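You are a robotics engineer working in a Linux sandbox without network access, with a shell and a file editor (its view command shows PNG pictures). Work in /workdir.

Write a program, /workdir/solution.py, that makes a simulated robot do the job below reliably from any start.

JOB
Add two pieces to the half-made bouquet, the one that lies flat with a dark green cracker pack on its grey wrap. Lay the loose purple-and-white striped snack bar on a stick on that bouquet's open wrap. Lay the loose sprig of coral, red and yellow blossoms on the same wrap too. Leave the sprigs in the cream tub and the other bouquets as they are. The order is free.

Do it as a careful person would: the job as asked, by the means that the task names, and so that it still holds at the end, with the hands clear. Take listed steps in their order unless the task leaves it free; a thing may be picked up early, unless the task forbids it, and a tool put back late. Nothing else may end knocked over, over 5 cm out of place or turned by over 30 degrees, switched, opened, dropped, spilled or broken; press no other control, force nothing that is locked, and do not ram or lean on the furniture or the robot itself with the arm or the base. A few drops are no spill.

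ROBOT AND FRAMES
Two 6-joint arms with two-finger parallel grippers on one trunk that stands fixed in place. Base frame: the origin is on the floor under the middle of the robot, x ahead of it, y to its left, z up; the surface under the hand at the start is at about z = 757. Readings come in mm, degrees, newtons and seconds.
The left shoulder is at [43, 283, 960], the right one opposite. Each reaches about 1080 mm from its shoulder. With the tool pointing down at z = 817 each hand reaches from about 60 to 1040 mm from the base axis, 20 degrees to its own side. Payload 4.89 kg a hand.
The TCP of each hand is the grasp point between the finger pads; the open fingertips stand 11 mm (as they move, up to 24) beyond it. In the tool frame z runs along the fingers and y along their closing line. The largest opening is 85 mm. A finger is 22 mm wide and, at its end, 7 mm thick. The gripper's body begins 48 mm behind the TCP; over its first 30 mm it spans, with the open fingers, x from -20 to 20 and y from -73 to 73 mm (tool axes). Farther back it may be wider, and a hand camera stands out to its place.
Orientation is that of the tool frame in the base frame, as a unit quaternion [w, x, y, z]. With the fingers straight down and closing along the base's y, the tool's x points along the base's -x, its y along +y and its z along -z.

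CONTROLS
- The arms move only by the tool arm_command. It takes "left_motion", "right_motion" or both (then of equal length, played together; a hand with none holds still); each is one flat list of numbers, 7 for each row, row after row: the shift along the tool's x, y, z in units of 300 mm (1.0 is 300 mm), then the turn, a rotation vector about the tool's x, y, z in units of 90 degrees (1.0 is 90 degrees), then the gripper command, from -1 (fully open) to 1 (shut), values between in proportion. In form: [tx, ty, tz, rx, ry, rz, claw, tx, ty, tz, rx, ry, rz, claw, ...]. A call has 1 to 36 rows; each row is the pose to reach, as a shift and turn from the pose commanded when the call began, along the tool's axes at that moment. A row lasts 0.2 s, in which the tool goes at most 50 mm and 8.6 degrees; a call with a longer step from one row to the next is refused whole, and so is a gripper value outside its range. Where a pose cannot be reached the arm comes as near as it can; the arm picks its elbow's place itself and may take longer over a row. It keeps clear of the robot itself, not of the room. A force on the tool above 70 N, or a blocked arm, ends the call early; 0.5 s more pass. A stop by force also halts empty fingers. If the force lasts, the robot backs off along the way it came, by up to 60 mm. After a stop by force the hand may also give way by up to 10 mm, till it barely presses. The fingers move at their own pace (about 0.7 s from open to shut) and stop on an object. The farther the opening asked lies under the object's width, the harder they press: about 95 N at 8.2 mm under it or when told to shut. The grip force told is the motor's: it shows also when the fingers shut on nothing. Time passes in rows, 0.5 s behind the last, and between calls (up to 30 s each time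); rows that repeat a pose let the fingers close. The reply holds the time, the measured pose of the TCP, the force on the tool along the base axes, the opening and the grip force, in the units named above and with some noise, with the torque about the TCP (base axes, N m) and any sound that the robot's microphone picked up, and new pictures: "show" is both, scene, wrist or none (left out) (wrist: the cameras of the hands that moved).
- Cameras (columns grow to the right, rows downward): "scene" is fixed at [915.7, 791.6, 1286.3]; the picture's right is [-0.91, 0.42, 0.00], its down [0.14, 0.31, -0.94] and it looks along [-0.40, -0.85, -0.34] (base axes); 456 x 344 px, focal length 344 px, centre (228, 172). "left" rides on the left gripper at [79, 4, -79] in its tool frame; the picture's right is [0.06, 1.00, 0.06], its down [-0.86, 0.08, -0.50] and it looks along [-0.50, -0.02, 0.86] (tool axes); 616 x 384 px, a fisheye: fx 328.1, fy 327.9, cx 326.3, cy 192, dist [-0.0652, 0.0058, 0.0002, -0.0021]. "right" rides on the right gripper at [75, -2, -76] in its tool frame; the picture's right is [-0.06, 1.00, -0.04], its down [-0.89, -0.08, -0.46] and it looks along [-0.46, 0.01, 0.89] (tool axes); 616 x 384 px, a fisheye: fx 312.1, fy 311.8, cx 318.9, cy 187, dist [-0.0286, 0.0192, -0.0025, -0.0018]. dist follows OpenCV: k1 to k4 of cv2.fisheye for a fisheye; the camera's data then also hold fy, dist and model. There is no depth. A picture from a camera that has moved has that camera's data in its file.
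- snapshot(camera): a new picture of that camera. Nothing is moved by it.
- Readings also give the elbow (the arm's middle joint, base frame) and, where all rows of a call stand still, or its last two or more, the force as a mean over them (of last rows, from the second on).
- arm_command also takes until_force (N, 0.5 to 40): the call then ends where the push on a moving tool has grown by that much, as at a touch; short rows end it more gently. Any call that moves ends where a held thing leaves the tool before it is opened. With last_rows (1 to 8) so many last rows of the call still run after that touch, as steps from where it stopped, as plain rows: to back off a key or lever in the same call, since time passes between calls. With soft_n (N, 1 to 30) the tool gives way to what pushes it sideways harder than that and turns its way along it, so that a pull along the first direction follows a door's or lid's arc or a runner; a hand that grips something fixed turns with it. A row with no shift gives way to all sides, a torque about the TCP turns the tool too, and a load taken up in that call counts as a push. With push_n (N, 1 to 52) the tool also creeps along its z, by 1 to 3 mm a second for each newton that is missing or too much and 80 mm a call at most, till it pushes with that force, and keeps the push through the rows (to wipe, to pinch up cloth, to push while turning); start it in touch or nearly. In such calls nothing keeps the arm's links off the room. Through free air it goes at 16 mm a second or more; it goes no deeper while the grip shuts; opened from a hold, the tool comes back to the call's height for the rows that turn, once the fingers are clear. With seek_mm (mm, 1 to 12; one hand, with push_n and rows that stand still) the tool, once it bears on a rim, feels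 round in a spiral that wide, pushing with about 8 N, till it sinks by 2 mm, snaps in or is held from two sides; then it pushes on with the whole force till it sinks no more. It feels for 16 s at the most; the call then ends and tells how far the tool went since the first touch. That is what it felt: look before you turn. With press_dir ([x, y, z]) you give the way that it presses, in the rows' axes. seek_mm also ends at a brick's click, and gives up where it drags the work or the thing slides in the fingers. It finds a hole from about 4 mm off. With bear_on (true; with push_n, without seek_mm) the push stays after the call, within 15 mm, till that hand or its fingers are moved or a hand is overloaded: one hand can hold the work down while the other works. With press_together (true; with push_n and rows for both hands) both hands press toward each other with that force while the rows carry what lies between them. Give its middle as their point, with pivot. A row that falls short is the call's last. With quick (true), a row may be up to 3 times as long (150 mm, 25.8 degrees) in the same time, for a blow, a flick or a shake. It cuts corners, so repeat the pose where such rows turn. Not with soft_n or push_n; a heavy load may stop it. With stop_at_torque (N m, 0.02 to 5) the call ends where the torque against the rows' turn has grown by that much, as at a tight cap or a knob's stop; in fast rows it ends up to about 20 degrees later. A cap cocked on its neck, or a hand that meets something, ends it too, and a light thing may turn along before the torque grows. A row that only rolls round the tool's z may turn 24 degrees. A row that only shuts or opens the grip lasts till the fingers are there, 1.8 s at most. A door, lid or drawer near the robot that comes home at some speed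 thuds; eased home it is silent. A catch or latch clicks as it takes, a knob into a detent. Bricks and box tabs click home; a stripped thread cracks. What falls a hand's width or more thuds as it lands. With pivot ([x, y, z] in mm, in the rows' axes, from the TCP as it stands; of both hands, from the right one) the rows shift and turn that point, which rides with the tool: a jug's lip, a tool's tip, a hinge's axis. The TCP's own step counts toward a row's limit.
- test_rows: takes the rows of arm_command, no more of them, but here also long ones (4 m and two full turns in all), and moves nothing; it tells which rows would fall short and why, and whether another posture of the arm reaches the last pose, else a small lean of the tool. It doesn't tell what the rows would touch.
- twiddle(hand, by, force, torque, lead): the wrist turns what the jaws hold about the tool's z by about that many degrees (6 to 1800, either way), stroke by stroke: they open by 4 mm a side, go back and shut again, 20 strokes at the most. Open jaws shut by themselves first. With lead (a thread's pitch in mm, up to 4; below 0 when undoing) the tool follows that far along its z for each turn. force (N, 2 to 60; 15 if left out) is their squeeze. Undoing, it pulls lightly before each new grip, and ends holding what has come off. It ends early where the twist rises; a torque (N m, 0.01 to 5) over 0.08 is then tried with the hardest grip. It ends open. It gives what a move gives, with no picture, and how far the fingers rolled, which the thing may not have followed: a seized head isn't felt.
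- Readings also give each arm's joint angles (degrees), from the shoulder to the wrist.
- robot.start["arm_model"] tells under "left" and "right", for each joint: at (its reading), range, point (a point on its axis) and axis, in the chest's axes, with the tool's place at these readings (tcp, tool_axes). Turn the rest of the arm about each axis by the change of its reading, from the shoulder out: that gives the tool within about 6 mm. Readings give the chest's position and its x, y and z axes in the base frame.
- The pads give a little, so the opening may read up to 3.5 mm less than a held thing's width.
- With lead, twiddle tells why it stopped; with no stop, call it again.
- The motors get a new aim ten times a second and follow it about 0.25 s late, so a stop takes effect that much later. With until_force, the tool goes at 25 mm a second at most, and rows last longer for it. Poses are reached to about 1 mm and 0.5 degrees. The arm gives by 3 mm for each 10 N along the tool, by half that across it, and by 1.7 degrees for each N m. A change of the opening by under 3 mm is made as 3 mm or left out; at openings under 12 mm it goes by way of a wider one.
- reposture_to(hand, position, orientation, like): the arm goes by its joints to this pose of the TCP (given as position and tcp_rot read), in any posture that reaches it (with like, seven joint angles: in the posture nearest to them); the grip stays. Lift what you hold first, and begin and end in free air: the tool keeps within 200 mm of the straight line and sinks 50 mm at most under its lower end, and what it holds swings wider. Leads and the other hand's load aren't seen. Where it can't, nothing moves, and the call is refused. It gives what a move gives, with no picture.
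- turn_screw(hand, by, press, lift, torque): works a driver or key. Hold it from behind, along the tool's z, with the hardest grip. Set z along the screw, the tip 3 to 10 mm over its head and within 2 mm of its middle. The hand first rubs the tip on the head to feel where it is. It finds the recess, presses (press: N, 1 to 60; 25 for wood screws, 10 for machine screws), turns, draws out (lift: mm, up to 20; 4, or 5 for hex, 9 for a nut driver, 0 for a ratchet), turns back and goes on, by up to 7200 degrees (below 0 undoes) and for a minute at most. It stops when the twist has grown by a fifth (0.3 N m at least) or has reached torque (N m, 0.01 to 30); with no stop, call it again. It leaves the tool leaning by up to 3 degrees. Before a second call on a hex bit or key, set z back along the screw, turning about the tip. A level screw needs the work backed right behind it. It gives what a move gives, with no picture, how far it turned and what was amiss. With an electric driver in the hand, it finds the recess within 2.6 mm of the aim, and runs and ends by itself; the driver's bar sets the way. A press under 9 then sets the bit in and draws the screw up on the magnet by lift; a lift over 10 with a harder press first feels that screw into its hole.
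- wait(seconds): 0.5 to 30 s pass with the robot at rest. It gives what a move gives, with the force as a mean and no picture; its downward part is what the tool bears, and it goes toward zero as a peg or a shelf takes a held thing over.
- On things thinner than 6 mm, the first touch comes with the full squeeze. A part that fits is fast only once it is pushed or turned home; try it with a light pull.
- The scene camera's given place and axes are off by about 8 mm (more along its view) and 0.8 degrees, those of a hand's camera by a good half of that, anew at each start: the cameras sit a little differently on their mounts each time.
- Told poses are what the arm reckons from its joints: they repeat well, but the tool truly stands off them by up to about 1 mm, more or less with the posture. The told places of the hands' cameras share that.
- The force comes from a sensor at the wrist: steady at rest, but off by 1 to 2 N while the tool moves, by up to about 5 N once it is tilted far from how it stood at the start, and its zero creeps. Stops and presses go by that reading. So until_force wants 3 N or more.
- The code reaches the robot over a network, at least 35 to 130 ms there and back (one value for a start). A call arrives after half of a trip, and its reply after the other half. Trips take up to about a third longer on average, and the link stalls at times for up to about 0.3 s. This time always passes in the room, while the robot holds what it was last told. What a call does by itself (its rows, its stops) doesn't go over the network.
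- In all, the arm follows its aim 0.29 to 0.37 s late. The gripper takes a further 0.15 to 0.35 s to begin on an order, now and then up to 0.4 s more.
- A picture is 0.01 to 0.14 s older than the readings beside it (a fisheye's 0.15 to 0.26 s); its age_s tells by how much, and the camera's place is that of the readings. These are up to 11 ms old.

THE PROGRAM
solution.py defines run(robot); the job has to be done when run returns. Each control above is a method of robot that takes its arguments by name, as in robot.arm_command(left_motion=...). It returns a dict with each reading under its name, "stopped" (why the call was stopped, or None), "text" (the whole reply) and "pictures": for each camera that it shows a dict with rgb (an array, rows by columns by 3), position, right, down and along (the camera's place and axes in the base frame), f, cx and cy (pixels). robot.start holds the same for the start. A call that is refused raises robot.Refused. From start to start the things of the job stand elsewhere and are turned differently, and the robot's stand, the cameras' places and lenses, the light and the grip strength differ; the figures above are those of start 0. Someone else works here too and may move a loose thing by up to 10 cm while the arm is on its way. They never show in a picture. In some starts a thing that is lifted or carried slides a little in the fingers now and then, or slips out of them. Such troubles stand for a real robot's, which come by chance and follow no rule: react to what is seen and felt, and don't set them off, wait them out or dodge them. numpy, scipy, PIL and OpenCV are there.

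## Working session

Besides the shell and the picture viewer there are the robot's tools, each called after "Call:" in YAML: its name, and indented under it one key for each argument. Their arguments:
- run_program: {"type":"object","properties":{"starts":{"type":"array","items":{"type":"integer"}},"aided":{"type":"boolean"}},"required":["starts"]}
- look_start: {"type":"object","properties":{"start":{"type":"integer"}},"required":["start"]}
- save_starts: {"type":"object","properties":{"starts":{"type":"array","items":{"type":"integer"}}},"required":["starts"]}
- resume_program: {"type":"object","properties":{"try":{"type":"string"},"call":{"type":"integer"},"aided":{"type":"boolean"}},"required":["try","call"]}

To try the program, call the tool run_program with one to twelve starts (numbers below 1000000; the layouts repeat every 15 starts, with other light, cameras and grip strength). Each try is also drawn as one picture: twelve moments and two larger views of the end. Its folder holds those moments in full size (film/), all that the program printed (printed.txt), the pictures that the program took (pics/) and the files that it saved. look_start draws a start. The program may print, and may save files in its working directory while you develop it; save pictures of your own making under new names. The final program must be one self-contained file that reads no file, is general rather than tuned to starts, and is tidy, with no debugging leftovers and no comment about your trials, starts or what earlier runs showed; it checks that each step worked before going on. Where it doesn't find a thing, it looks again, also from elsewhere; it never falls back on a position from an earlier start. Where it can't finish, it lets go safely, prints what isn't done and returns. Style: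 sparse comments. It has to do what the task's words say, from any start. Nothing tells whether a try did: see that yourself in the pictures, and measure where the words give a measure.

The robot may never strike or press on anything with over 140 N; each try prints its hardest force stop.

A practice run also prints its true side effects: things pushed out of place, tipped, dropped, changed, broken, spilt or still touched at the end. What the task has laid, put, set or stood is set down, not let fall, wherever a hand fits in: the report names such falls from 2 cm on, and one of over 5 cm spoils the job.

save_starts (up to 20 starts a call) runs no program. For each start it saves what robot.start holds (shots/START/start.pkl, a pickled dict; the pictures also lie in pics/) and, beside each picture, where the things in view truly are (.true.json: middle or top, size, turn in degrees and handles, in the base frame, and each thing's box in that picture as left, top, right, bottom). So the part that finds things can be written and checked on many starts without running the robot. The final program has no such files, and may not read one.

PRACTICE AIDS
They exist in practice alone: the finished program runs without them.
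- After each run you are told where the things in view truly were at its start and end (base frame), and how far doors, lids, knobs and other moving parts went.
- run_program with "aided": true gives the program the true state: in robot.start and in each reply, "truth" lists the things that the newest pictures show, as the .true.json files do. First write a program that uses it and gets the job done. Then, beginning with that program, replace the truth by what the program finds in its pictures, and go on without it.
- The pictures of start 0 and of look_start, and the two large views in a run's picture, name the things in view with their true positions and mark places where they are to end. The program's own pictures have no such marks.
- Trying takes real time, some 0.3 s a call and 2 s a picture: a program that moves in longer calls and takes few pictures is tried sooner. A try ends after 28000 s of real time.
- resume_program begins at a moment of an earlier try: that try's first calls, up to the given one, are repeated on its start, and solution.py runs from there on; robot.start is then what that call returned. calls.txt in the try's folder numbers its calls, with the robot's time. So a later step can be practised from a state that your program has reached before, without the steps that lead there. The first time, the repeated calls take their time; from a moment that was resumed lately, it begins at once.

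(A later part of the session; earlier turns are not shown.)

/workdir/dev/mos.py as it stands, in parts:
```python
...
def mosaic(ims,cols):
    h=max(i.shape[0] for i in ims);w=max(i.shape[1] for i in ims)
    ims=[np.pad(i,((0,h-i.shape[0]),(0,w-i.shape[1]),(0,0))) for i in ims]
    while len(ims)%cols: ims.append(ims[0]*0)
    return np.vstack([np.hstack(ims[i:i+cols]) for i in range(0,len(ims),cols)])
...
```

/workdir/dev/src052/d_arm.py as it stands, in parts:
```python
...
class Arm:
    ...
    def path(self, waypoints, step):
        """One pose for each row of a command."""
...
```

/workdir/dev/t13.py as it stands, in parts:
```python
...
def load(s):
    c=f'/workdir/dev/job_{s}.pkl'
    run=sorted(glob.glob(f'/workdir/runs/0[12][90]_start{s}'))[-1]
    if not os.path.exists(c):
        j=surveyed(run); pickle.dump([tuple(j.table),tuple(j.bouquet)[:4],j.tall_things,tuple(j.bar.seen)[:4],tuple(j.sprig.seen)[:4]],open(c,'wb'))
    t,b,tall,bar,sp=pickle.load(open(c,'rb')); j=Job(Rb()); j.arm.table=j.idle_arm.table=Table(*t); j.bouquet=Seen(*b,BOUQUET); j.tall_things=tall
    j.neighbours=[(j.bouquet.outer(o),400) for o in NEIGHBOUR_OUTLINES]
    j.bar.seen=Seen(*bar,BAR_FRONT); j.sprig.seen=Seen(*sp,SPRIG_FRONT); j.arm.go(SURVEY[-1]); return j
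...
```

View /workdir/t.png

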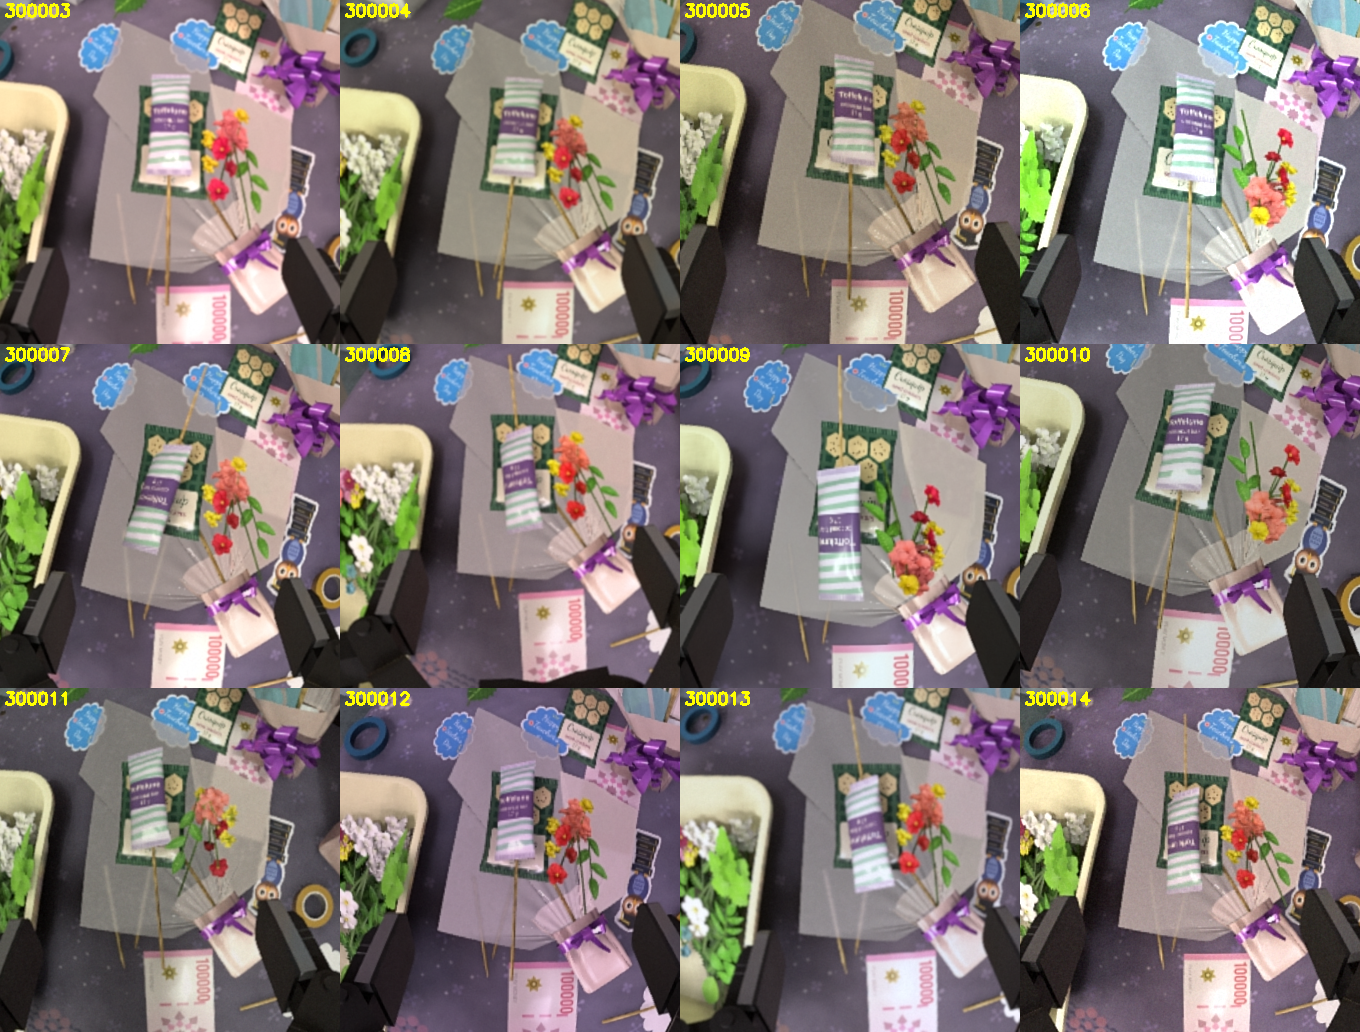

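Call:
save_starts:
  starts: [300003,300006,300007,300009,300010,300013,300014]

```text
shots/300003: start.pkl, pics/000_scene.true.json, pics/000_right.true.json, pics/000_left.true.json
shots/300006: start.pkl, pics/000_scene.true.json, pics/000_right.true.json, pics/000_left.true.json
shots/300007: start.pkl, pics/000_scene.true.json, pics/000_right.true.json, pics/000_left.true.json
shots/300009: start.pkl, pics/000_scene.true.json, pics/000_right.true.json, pics/000_left.true.json
shots/300010: start.pkl, pics/000_scene.true.json, pics/000_right.true.json, pics/000_left.true.json
shots/300013: start.pkl, pics/000_scene.true.json, pics/000_right.true.json, pics/000_left.true.json
shots/300014: start.pkl, pics/000_scene.true.json, pics/000_right.true.json, pics/000_left.true.json
```

```bash
cd /workdir && cat dev/mos2.py; for r in runs/052_*; do echo $r $(ls $r/pics/*right.png | wc -l) $(ls $r/pics/*left.png | wc -l); done
```

```text
# small mosaic: python3 dev/mos2.py RUNDIR first last cols scale
import sys,glob,cv2,numpy as np
sys.path.insert(0,'/workdir/dev'); from mos import mosaic
fs=[f for f in sorted(glob.glob(f'/workdir/runs/{sys.argv[1]}/pics/*.png')) if int(sys.argv[2])<=int(f.split('/')[-1].split('_')[0])<=int(sys.argv[3])]
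s=float(sys.argv[5]);ims=[]
for f in fs:
    im=cv2.resize(cv2.imread(f),None,fx=s,fy=s,interpolation=cv2.INTER_AREA); cv2.putText(im,f.split('/')[-1][:-4],(4,14),0,0.45,(0,255,255),1); ims.append(im)
cv2.imwrite('/workdir/t.png',mosaic(ims,int(sys.argv[4])))
runs/052_start300003 16 1
runs/052_start300004 15 1
runs/052_start300005 15 9
runs/052_start300006 18 1
runs/052_start300007 15 1
runs/052_start300008 15 9
runs/052_start300009 24 1
runs/052_start300010 15 1
runs/052_start300011 21 1
runs/052_start300012 17 13
runs/052_start300013 18 1
runs/052_start300014 18 1
```

```bash
cd /workdir && python3 - <<'E'
import json,glob
for s in (300003,300006,300007,300009,300010,300013,300014):
    out=set()
    for f in glob.glob(f'shots/{s}/pics/*.true.json'):
        d=json.load(open(f)); d=d if isinstance(d,list) else [x for v in d.values() if isinstance(v,list) for x in v]
        for x in d:
            if isinstance(x,dict) and 'lobed' in x.get('name',''): out.add(str({k:v for k,v in x.items() if k not in('box','name')})[:200])
    print(s,out)
import cv2,numpy as np,sys
sys.path.insert(0,'dev'); from mos import mosaic
ims=[]
for s in (300003,300007,300010):
    fs=sorted(glob.glob(f'runs/052_start{s}/pics/*right.png'))
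    for f in (fs[6],fs[-6],fs[-5],fs[-1]):
        im=cv2.imread(f); im=(im[30:384,130:490] if f==fs[6] else im[30:384,:360]).copy(); cv2.putText(im,f[14:],(4,14),0,0.45,(0,255,255),1); ims.append(im)
cv2.imwrite('t.png',mosaic(ims,4))
E
```

```text
300003 set()
300006 set()
300007 set()
300009 set()
300010 set()
300013 set()
300014 set()
```

View /workdir/t.png

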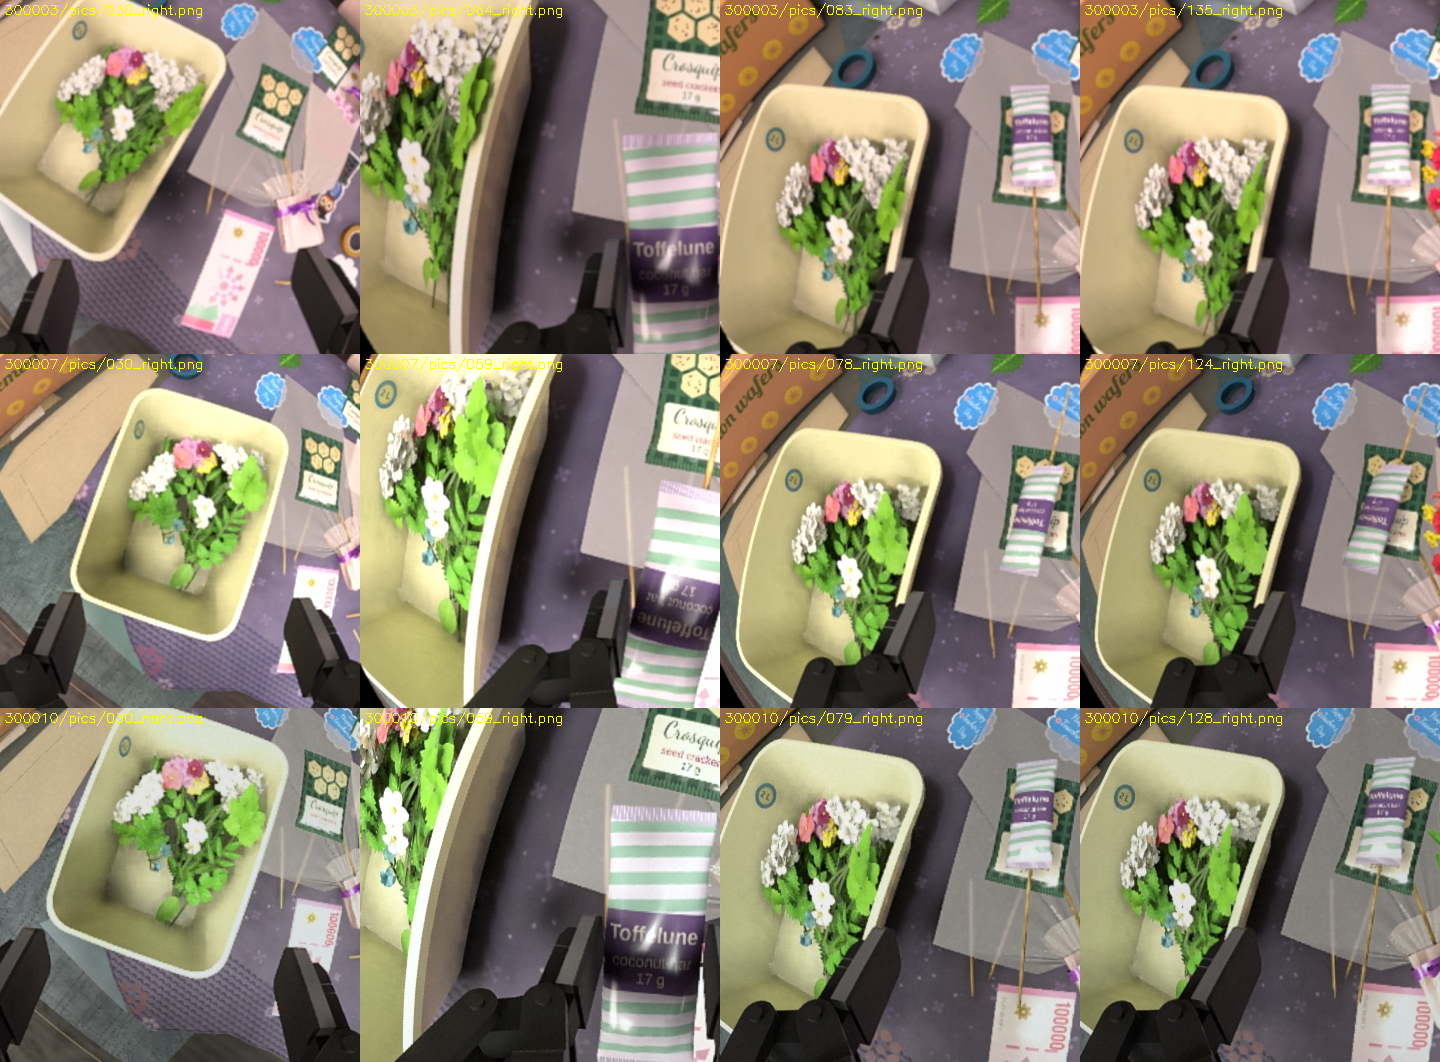

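```bash
cd /workdir && cat > dev/longer.py <<'E'
import cv2,numpy as np,sys,glob
sys.path.insert(0,'/workdir/dev'); from mos import mosaic
ims=[]
for s in sys.argv[2:]:
    fs=[f for f in sorted(glob.glob(f'runs/{sys.argv[1]}_start{s}/pics/*.png')) if '/000_' not in f][6:]
    for f in fs:
        im=cv2.resize(cv2.imread(f)[:,100:530],None,fx=.55,fy=.55,interpolation=cv2.INTER_AREA); cv2.putText(im,s+' '+f.split('/')[-1][:5],(4,14),0,0.45,(0,255,255),1); ims.append(im)
    while len(ims)%6: ims.append(0*ims[0])
cv2.imwrite('t.png',mosaic(ims,6))
E
python3 dev/longer.py 052 300006 300013 300014
```

```text
(no output)
```

View /workdir/t.png

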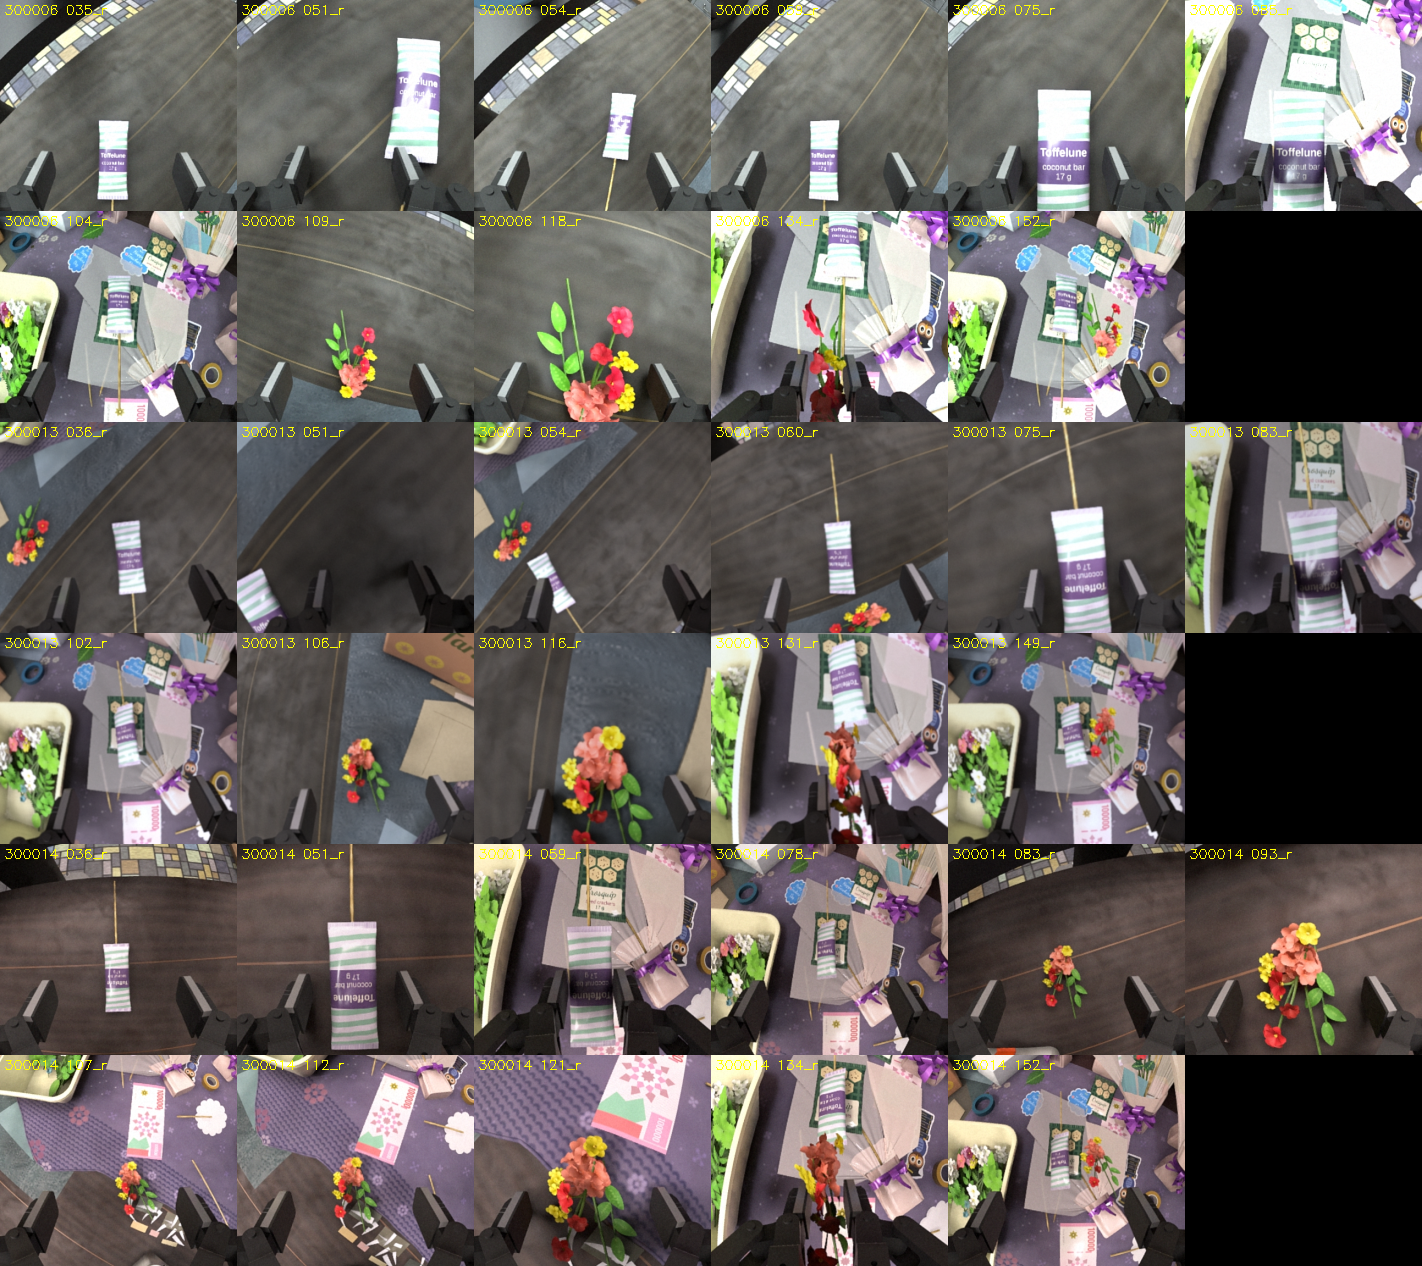

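```bash
cd /workdir && sed -i 's/fx=.55,fy=.55/fx=.45,fy=.45/; s/%6/%9/; s/ims,6/ims,9/' dev/longer.py && python3 dev/longer.py 052 300009 300011 300012
```

```text
(no output)
```

View /workdir/t.png

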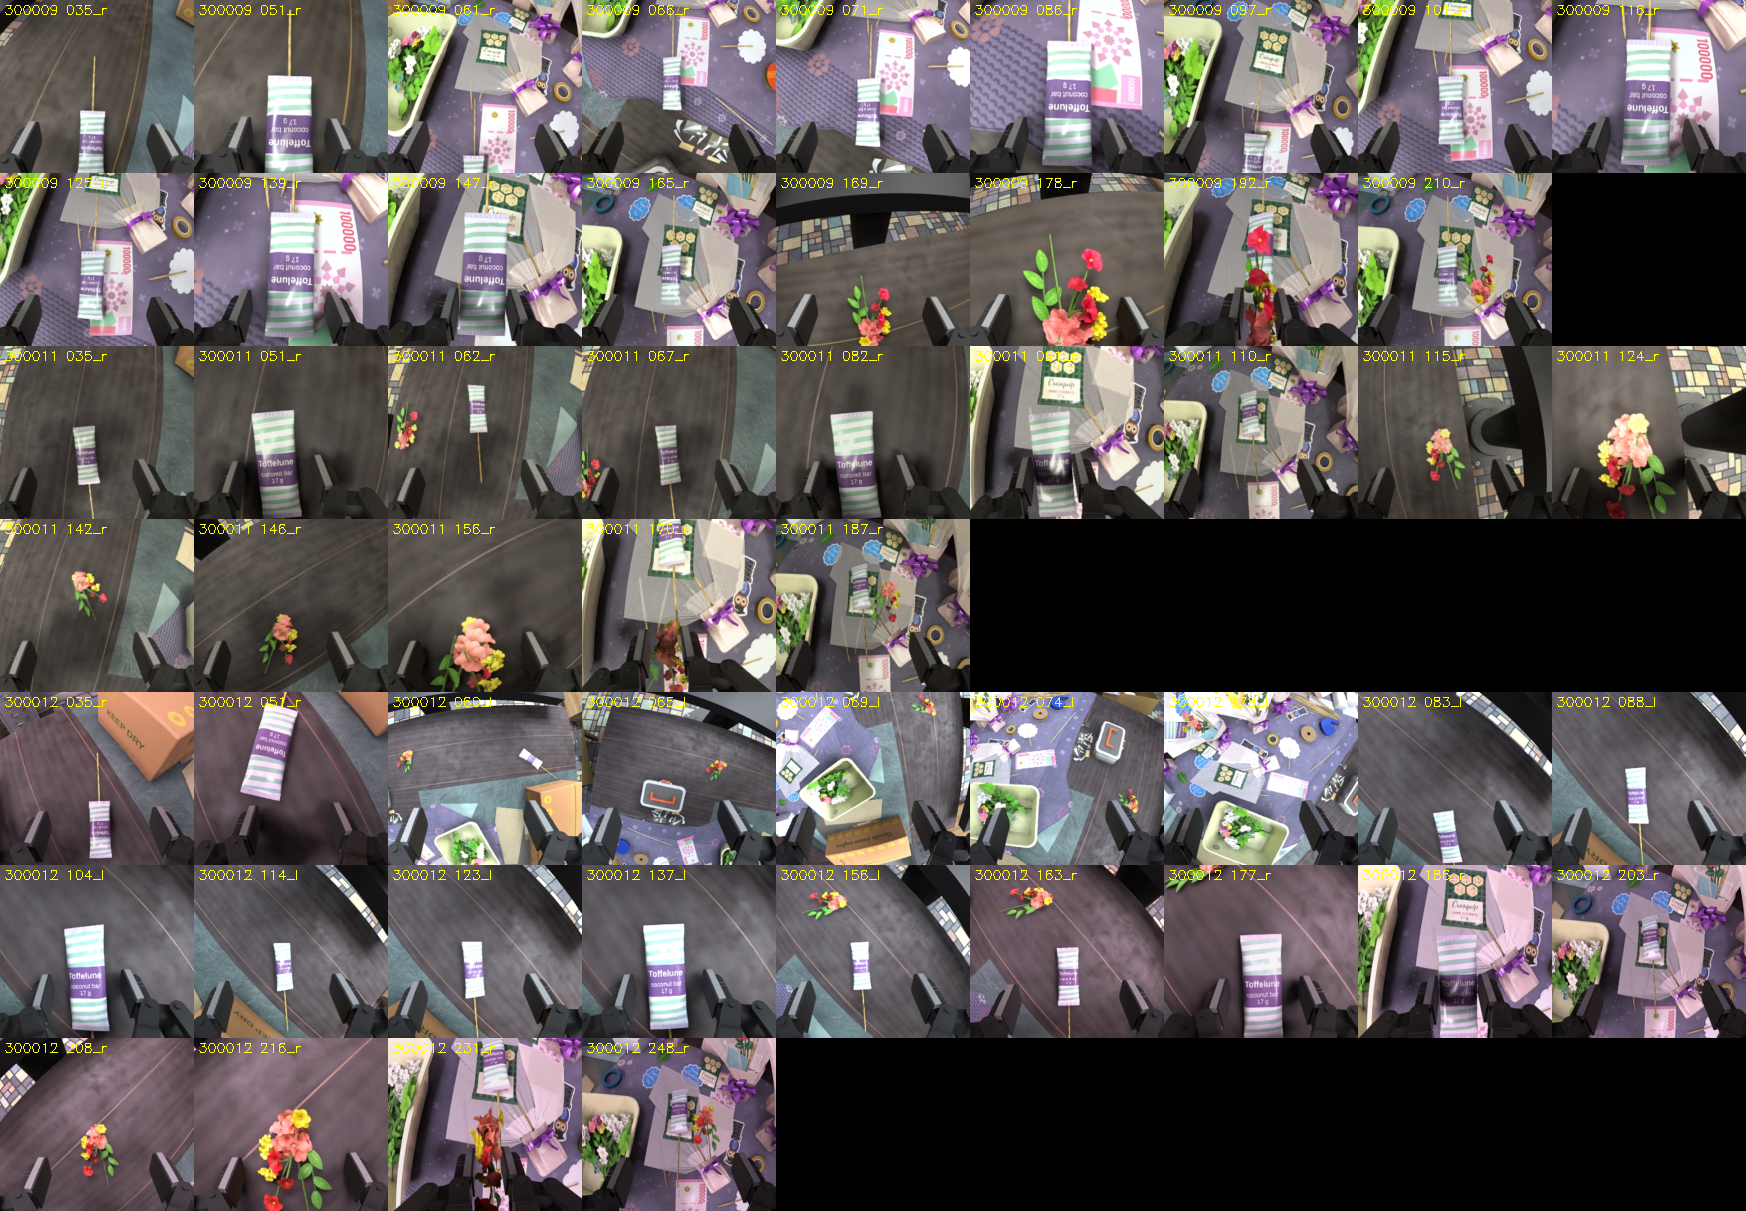

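```bash
cd /workdir && cmp solution.py runs/052_start300003/solution.py && echo same && grep -n "#" solution.py
```

```text
same
16:# x, y: the grip point; z: the lowest corner of the shut fingers.
17:# The fingers lean towards the heading, with the camera on their upper side.
69:# ---------------------------------------------------------------- camera
176:# --------------------------------------------------------- finding things
184:# z: the height of the top; tone: how the camera sees its wood; scale: the size of things.
291:# Only the print and the stick, which show on pale ground too.
309:# The tub and the upright bouquets beside it, in the same frame.
363:# Where along a piece and how askew the jaws may take it, best first, and the gaps they close to.
429:# ------------------------------------------------------------------ arms
433:GIVE = 0.25  # mm for each newton
571:            if np.linalg.norm(last) > 90 and turn @ last < 0:  # past half a turn
650:# --------------------------------------------------------------- the job
656:# Heights of the fingertips above the table.
658:SAG = 16  # room under a held piece, which may slide in the fingers
660:# The lane that leads past the tub to the wrap, in the bouquet's frame.
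672:# at: the grip point along the piece; press: where fingertips first set it level, if it needs that.
775:        if piece is self.bar and self.sprig.seen:  # the blossoms may hang over the bar
1047:        for wider in (10, 20, FULL_GAP):  # rising between, so as not to drag the wrap along
1068:            # It hangs head down, and will topple forward.
```

Call:
run_program:
  starts: [300015,300016,300017]

```text
start 300015: the program ran to its end; ended at 297 s after 185 calls; force stops 0; side effects: none; picture: runs/054_start300015/film.png
truly, at the start (base frame, mm): coconut bar on a stick middle [325.0, 112.0, 765.0], turned 105.0 degrees; half-made bouquet middle [976.0, -145.0, 780.0], turned -32.0 degrees; coral blossom sprig middle [329.0, -275.0, 771.0], turned -107.0 degrees; orange carrying handle middle [544.0, -386.0, 830.0], turned to -0.0 degrees (shut 0.0, open 95.0); craft case lid middle [533.0, -386.0, 818.0], turned to -0.0 degrees (shut 0.0, open 112.0); orange clasp middle [476.0, -382.0, 802.0], turned to -0.0 degrees (shut 0.0, open 80.0); craft case middle [531.0, -386.0, 784.0], turned -94.0 degrees; beige film offcut middle [605.0, -323.0, 757.0], its own corners [[597.0, -308.0, 757.0], [599.0, -338.0, 757.0], [613.0, -338.0, 757.0], [611.0, -307.0, 757.0]], 100% lying open; pink film offcut middle [607.0, -356.0, 757.0], its own corners [[601.0, -348.0, 757.0], [602.0, -365.0, 757.0], [613.0, -364.0, 757.0], [612.0, -347.0, 757.0]], 100% lying open; card trimming middle [619.0, -297.0, 759.0], turned 62.0 degrees; card trimming middle [621.0, -361.0, 760.0], turned -27.0 degrees; card trimming middle [636.0, -341.0, 760.0], turned -9.0 degrees; card trimming middle [639.0, -287.0, 760.0], turned 27.0 degrees;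 card trimming middle [621.0, -386.0, 760.0], turned -19.0 degrees; card trimming middle [647.0, -312.0, 760.0], turned -55.0 degrees; green film offcut middle [648.0, -319.0, 758.0], its own corners [[631.0, -299.0, 758.0], [638.0, -343.0, 757.0], [665.0, -340.0, 759.0], [659.0, -294.0, 757.0]], 100% lying open
truly, at the end (base frame, mm): coconut bar on a stick middle [946.0, -138.0, 785.0], turned -64.0 degrees; half-made bouquet middle [976.0, -144.0, 780.0], turned -34.0 degrees; coral blossom sprig middle [980.0, -198.0, 786.0], turned -158.0 degrees; lobed leaf sprig middle [820.0, -50.0, 812.0], turned -2.0 degrees; jasmine sprig middle [864.0, -30.0, 819.0], turned 14.0 degrees; cream flower tub middle [821.0, 2.0, 804.0], turned -75.0 degrees; lilac blossom sprig middle [862.0, 21.0, 811.0], turned -65.0 degrees; white blossom sprig middle [816.0, 35.0, 797.0], turned 49.0 degrees; long foliage bunch middle [828.0, -27.0, 779.0], turned -75.0 degrees; short foliage bunch middle [848.0, 43.0, 774.0], turned -75.0 degrees; short skewer middle [875.0, -130.0, 759.0], turned -147.0 degrees; short skewer middle [902.0, -147.0, 759.0], turned -170.0 degrees; pink play banknote middle [796.0, -233.0, 758.0], its own corners [[710.0, -234.0, 757.0], [738.0, -297.0, 757.0], [883.0, -233.0, 757.0], [855.0, -170.0, 757.0]], 100% lying open; piece of cardboard middle [822.0, 200.0, 759.0], turned -94.0 degrees; card trimming middle [639.0, -287.0, 760.0], turned 27.0 degrees; coconut bar bouquet middle [1162.0, -149.0, 927.0], turned -90.0 degrees
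truly, parts that move: orange carrying handle turns from 0 (shut) to 95 (open) degrees: -0 at the start, -0 to -0 on the way, -0 at the end; craft case lid turns from 0 (shut) to 112 (open) degrees: -0 at the start, -0 to -0 on the way, -0 at the end; orange clasp turns from 0 (shut) to 80 (open) degrees: -0 at the start, -0 to -0 on the way, -0 at the end

start 300016: the program ran to its end; ended at 174 s after 107 calls; force stops 0; side effects: none; picture: runs/054_start300016/film.png
truly, at the start (base frame, mm): coconut bar on a stick middle [309.0, -82.0, 667.0], turned 178.0 degrees; half-made bouquet middle [912.0, -34.0, 681.0], turned -23.0 degrees; coral blossom sprig middle [483.0, -112.0, 673.0], turned -134.0 degrees; orange carrying handle middle [510.0, -289.0, 724.0], turned to -0.0 degrees (shut 0.0, open 95.0); craft case lid middle [500.0, -290.0, 714.0], turned to -0.0 degrees (shut 0.0, open 112.0); orange clasp middle [450.0, -292.0, 700.0], turned to -0.0 degrees (shut 0.0, open 80.0); craft case middle [498.0, -290.0, 684.0], turned -88.0 degrees; cream film offcut middle [621.0, -304.0, 661.0], its own corners [[612.0, -292.0, 661.0], [623.0, -319.0, 661.0], [631.0, -316.0, 661.0], [620.0, -289.0, 661.0]], 100% lying open; pink film offcut middle [620.0, -268.0, 661.0], its own corners [[614.0, -262.0, 661.0], [617.0, -277.0, 661.0], [627.0, -274.0, 661.0], [623.0, -259.0, 661.0]], 100% lying open; card trimming middle [635.0, -314.0, 663.0], turned 84.0 degrees; card trimming middle [637.0, -293.0, 663.0], turned -10.0 degrees; beige film offcut middle [614.0, -239.0, 661.0], its own corners [[605.0, -227.0, 661.0], [611.0, -254.0, 661.0], [623.0, -251.0, 661.0], [617.0, -225.0, 661.0]], 100% lying open; card trimming middle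 [643.0, -251.0, 663.0], turned 0.0 degrees; card trimming middle [656.0, -283.0, 664.0], turned 4.0 degrees; grey film offcut middle [657.0, -290.0, 661.0], its own corners [[638.0, -269.0, 661.0], [649.0, -317.0, 661.0], [676.0, -311.0, 661.0], [665.0, -263.0, 661.0]], 100% lying open; card trimming middle [623.0, -215.0, 662.0], turned 71.0 degrees
truly, at the end (base frame, mm): coconut bar on a stick middle [886.0, -31.0, 685.0], turned -55.0 degrees; half-made bouquet middle [913.0, -33.0, 681.0], turned -25.0 degrees; coral blossom sprig middle [924.0, -76.0, 686.0], turned -150.0 degrees; lobed leaf sprig middle [766.0, 27.0, 710.0], turned 8.0 degrees; jasmine sprig middle [799.0, 51.0, 714.0], turned 23.0 degrees; jasmine wafer bouquet middle [1029.0, -167.0, 793.0], turned -106.0 degrees; coconut bar bouquet middle [1074.0, -12.0, 810.0], turned -81.0 degrees; lilac blossom sprig middle [791.0, 95.0, 708.0], turned -55.0 degrees; cream flower tub middle [757.0, 73.0, 702.0], turned -66.0 degrees; long foliage bunch middle [767.0, 48.0, 679.0], turned -66.0 degrees; short skewer middle [823.0, -35.0, 662.0], turned -138.0 degrees; white blossom sprig middle [749.0, 101.0, 695.0], turned 57.0 degrees; short skewer middle [851.0, -50.0, 662.0], turned -158.0 degrees; pink play banknote middle [768.0, -136.0, 661.0], its own corners [[694.0, -148.0, 661.0], [726.0, -199.0, 661.0], [843.0, -123.0, 661.0], [811.0, -73.0, 661.0]], 100% lying open; cream wafer bouquet middle [1104.0, -185.0, 801.0], turned -83.0 degrees; short foliage bunch middle [775.0, 112.0, 675.0], turned -66.0 degrees
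truly, parts that move: orange carrying handle turns from 0 (shut) to 95 (open) degrees: -0 at the start, -0 to -0 on the way, -0 at the end; craft case lid turns from 0 (shut) to 112 (open) degrees: -0 at the start, -0 to -0 on the way, -0 at the end; orange clasp turns from 0 (shut) to 80 (open) degrees: -0 at the start, -0 to -0 on the way, -0 at the end

start 300017: the program ran to its end; ended at 242 s after 141 calls; force stops 0; side effects: none; picture: runs/054_start300017/film.png
truly, at the start (base frame, mm): coconut bar on a stick middle [468.0, 219.0, 779.0], turned -162.0 degrees; half-made bouquet middle [1024.0, -15.0, 795.0], turned -30.0 degrees; coral blossom sprig middle [344.0, -108.0, 786.0], turned -73.0 degrees; orange carrying handle middle [554.0, -257.0, 843.0], turned to -0.0 degrees (shut 0.0, open 95.0); craft case lid middle [545.0, -263.0, 831.0], turned to -0.0 degrees (shut 0.0, open 112.0); orange clasp middle [498.0, -293.0, 815.0], turned to -0.0 degrees (shut 0.0, open 80.0); craft case middle [543.0, -264.0, 798.0], turned -57.0 degrees; beige film offcut middle [653.0, -210.0, 771.0], its own corners [[645.0, -195.0, 771.0], [648.0, -226.0, 771.0], [662.0, -225.0, 771.0], [659.0, -193.0, 771.0]], 100% lying open; card trimming middle [666.0, -184.0, 773.0], turned 65.0 degrees; pink film offcut middle [656.0, -244.0, 771.0], its own corners [[649.0, -235.0, 771.0], [651.0, -253.0, 771.0], [663.0, -252.0, 771.0], [661.0, -234.0, 771.0]], 100% lying open; piece of cardboard middle [810.0, 302.0, 773.0], turned -81.0 degrees; white blossom sprig middle [855.0, 162.0, 811.0], turned 50.0 degrees; card trimming middle [687.0, -172.0, 774.0], turned 29.0 degrees; card trimming middle [670.0, -248.0, 774.0], turned -25.0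 degrees; card trimming middle [685.0, -226.0, 774.0], turned -10.0 degrees; cream flower tub middle [861.0, 129.0, 819.0], turned -73.0 degrees
truly, at the end (base frame, mm): coconut bar on a stick middle [1057.0, 29.0, 793.0], turned 121.0 degrees; half-made bouquet middle [1020.0, -10.0, 795.0], turned -30.0 degrees; coral blossom sprig middle [1036.0, -58.0, 800.0], turned -164.0 degrees; lobed leaf sprig middle [872.0, 74.0, 835.0], turned -15.0 degrees; pink play banknote middle [845.0, -112.0, 772.0], its own corners [[757.0, -116.0, 771.0], [787.0, -178.0, 771.0], [932.0, -108.0, 771.0], [902.0, -46.0, 771.0]], 100% lying open; jasmine sprig middle [906.0, 98.0, 834.0], turned 16.0 degrees; short skewer middle [921.0, -4.0, 773.0], turned -145.0 degrees; cream flower tub middle [861.0, 129.0, 819.0], turned -73.0 degrees; card trimming middle [687.0, -172.0, 774.0], turned 29.0 degrees; long foliage bunch middle [869.0, 99.0, 793.0], turned -73.0 degrees; short skewer middle [949.0, -21.0, 773.0], turned -166.0 degrees; card trimming middle [695.0, -197.0, 774.0], turned -54.0 degrees; card trimming middle [666.0, -184.0, 773.0], turned 65.0 degrees; green film offcut middle [698.0, -205.0, 772.0], its own corners [[681.0, -184.0, 773.0], [687.0, -229.0, 771.0], [715.0, -227.0, 772.0], [710.0, -180.0, 771.0]], 100% lying open; white blossom sprig middle [855.0, 162.0, 811.0], turned 50.0 degrees; lilac blossom sprig middle [902.0, 149.0, 826.0], turned -62.0 degrees
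truly, parts that move: orange carrying handle turns from 0 (shut) to 95 (open) degrees: -0 at the start, -0 to -0 on the way, -0 at the end; craft case lid turns from 0 (shut) to 112 (open) degrees: -0 at the start, -0 to -0 on the way, -0 at the end; orange clasp turns from 0 (shut) to 80 (open) degrees: -0 at the start, -0 to -0 on the way, -0 at the end
```

```bash
cd /workdir && cat runs/054_*/printed.txt; python3 dev/longer.py 054 300015 300016 300017
```

```text
(no output)
```

View /workdir/t.png

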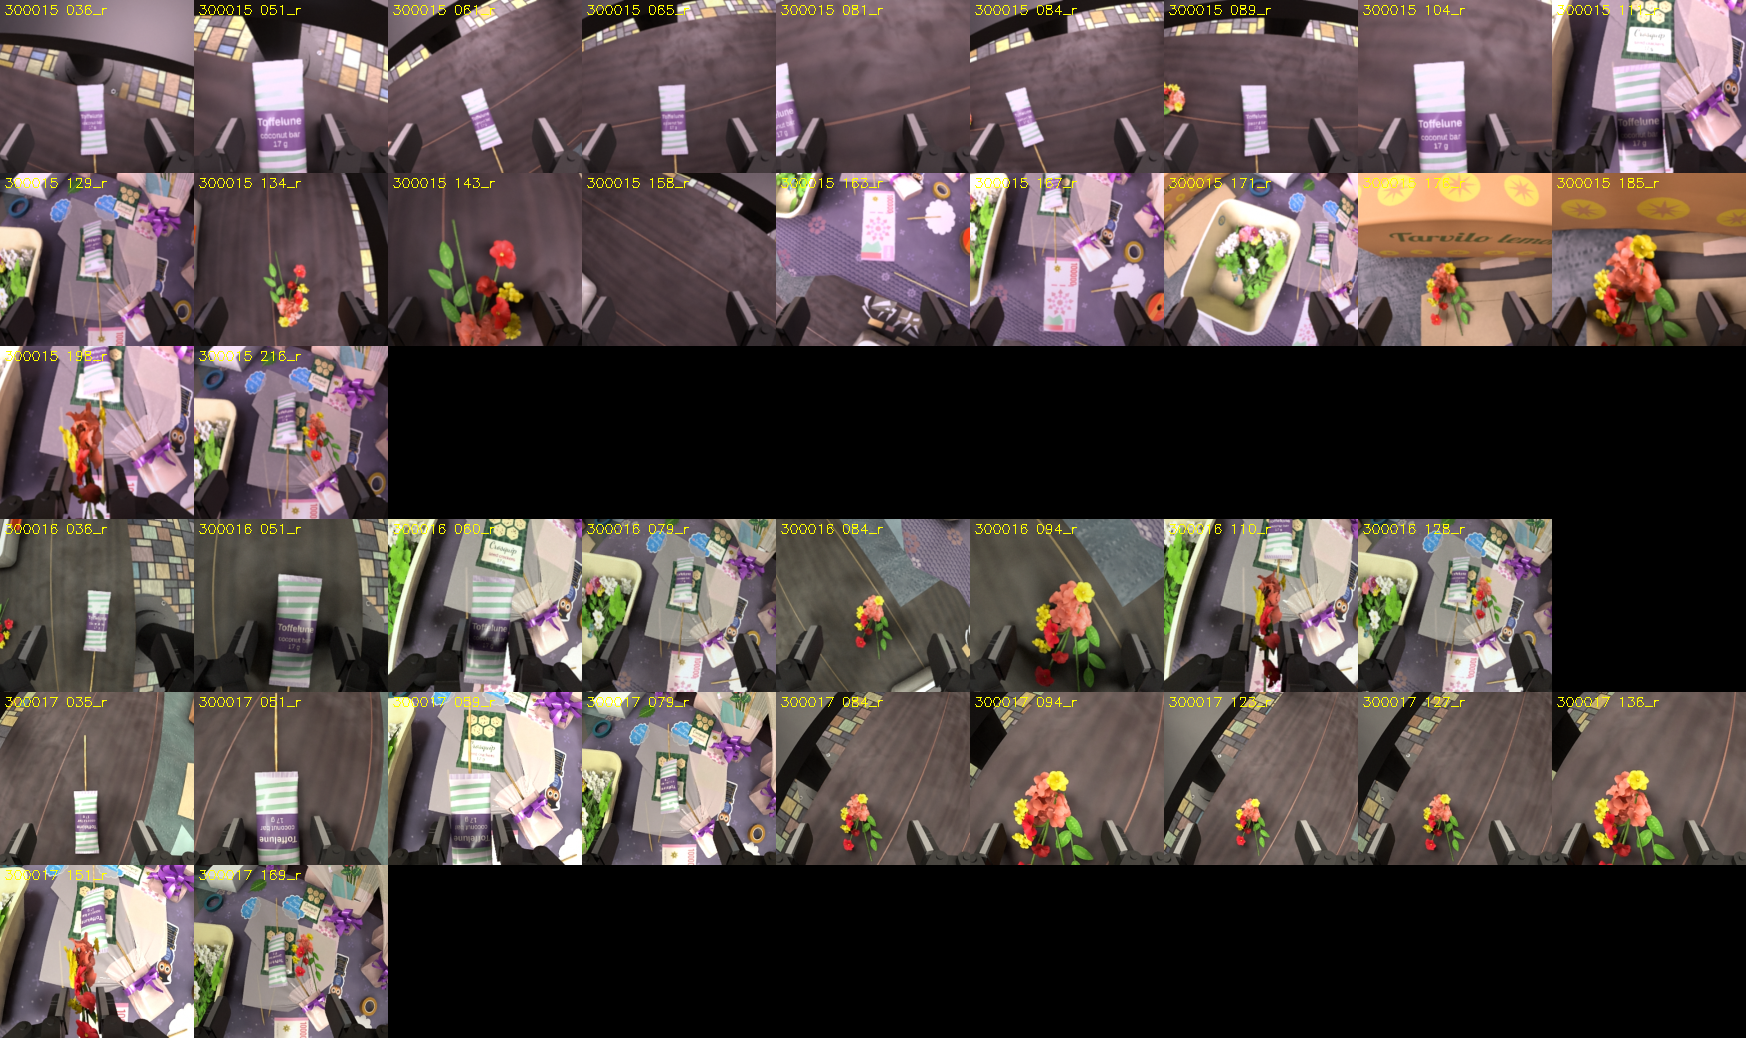

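```bash
cd /workdir && python3 - <<'E'
import json,numpy as np
for s,ns in ((300015,(143,158,185)),(300017,(94,123,136))):
    for n in ns:
        d=json.load(open(f'runs/054_start{s}/pics/{n:03d}_right.json')); print(s,n,np.round(d['position']))
E
awk 'NR>=80 && NR<=104 {printf "%s:%s:%s ", $1, $2, substr($4,1,4)}' runs/054_start300017/calls.txt; echo; cmp solution.py runs/054_start300015/solution.py && echo same
```

```text
300015 143 [ 324. -288.  881.]
300015 158 [ 397. -172. 1052.]
300015 185 [750. 277. 884.]
300017 94 [331. -90. 902.]
300017 123 [ 331.  -91. 1072.]
300017 136 [337. -90. 902.]
80:129.7:arm_ 81:131.2:arm_ 82:132.4:arm_ 83:133.1:test 84:135.2:arm_ 85:136.6:arm_ 86:136.7:test 87:138.8:arm_ 88:143.4:arm_ 89:147.4:arm_ 90:150.7:arm_ 91:151.8:arm_ 92:153.6:arm_ 93:154.8:arm_ 94:156.7:arm_ 95:157.9:arm_ 96:159.2:arm_ 97:160.6:arm_ 98:161.7:wait 99:161.8:snap 100:162.5:test 101:163.7:arm_ 102:164.8:wait 103:164.9:snap 104:165.6:test 
same
```

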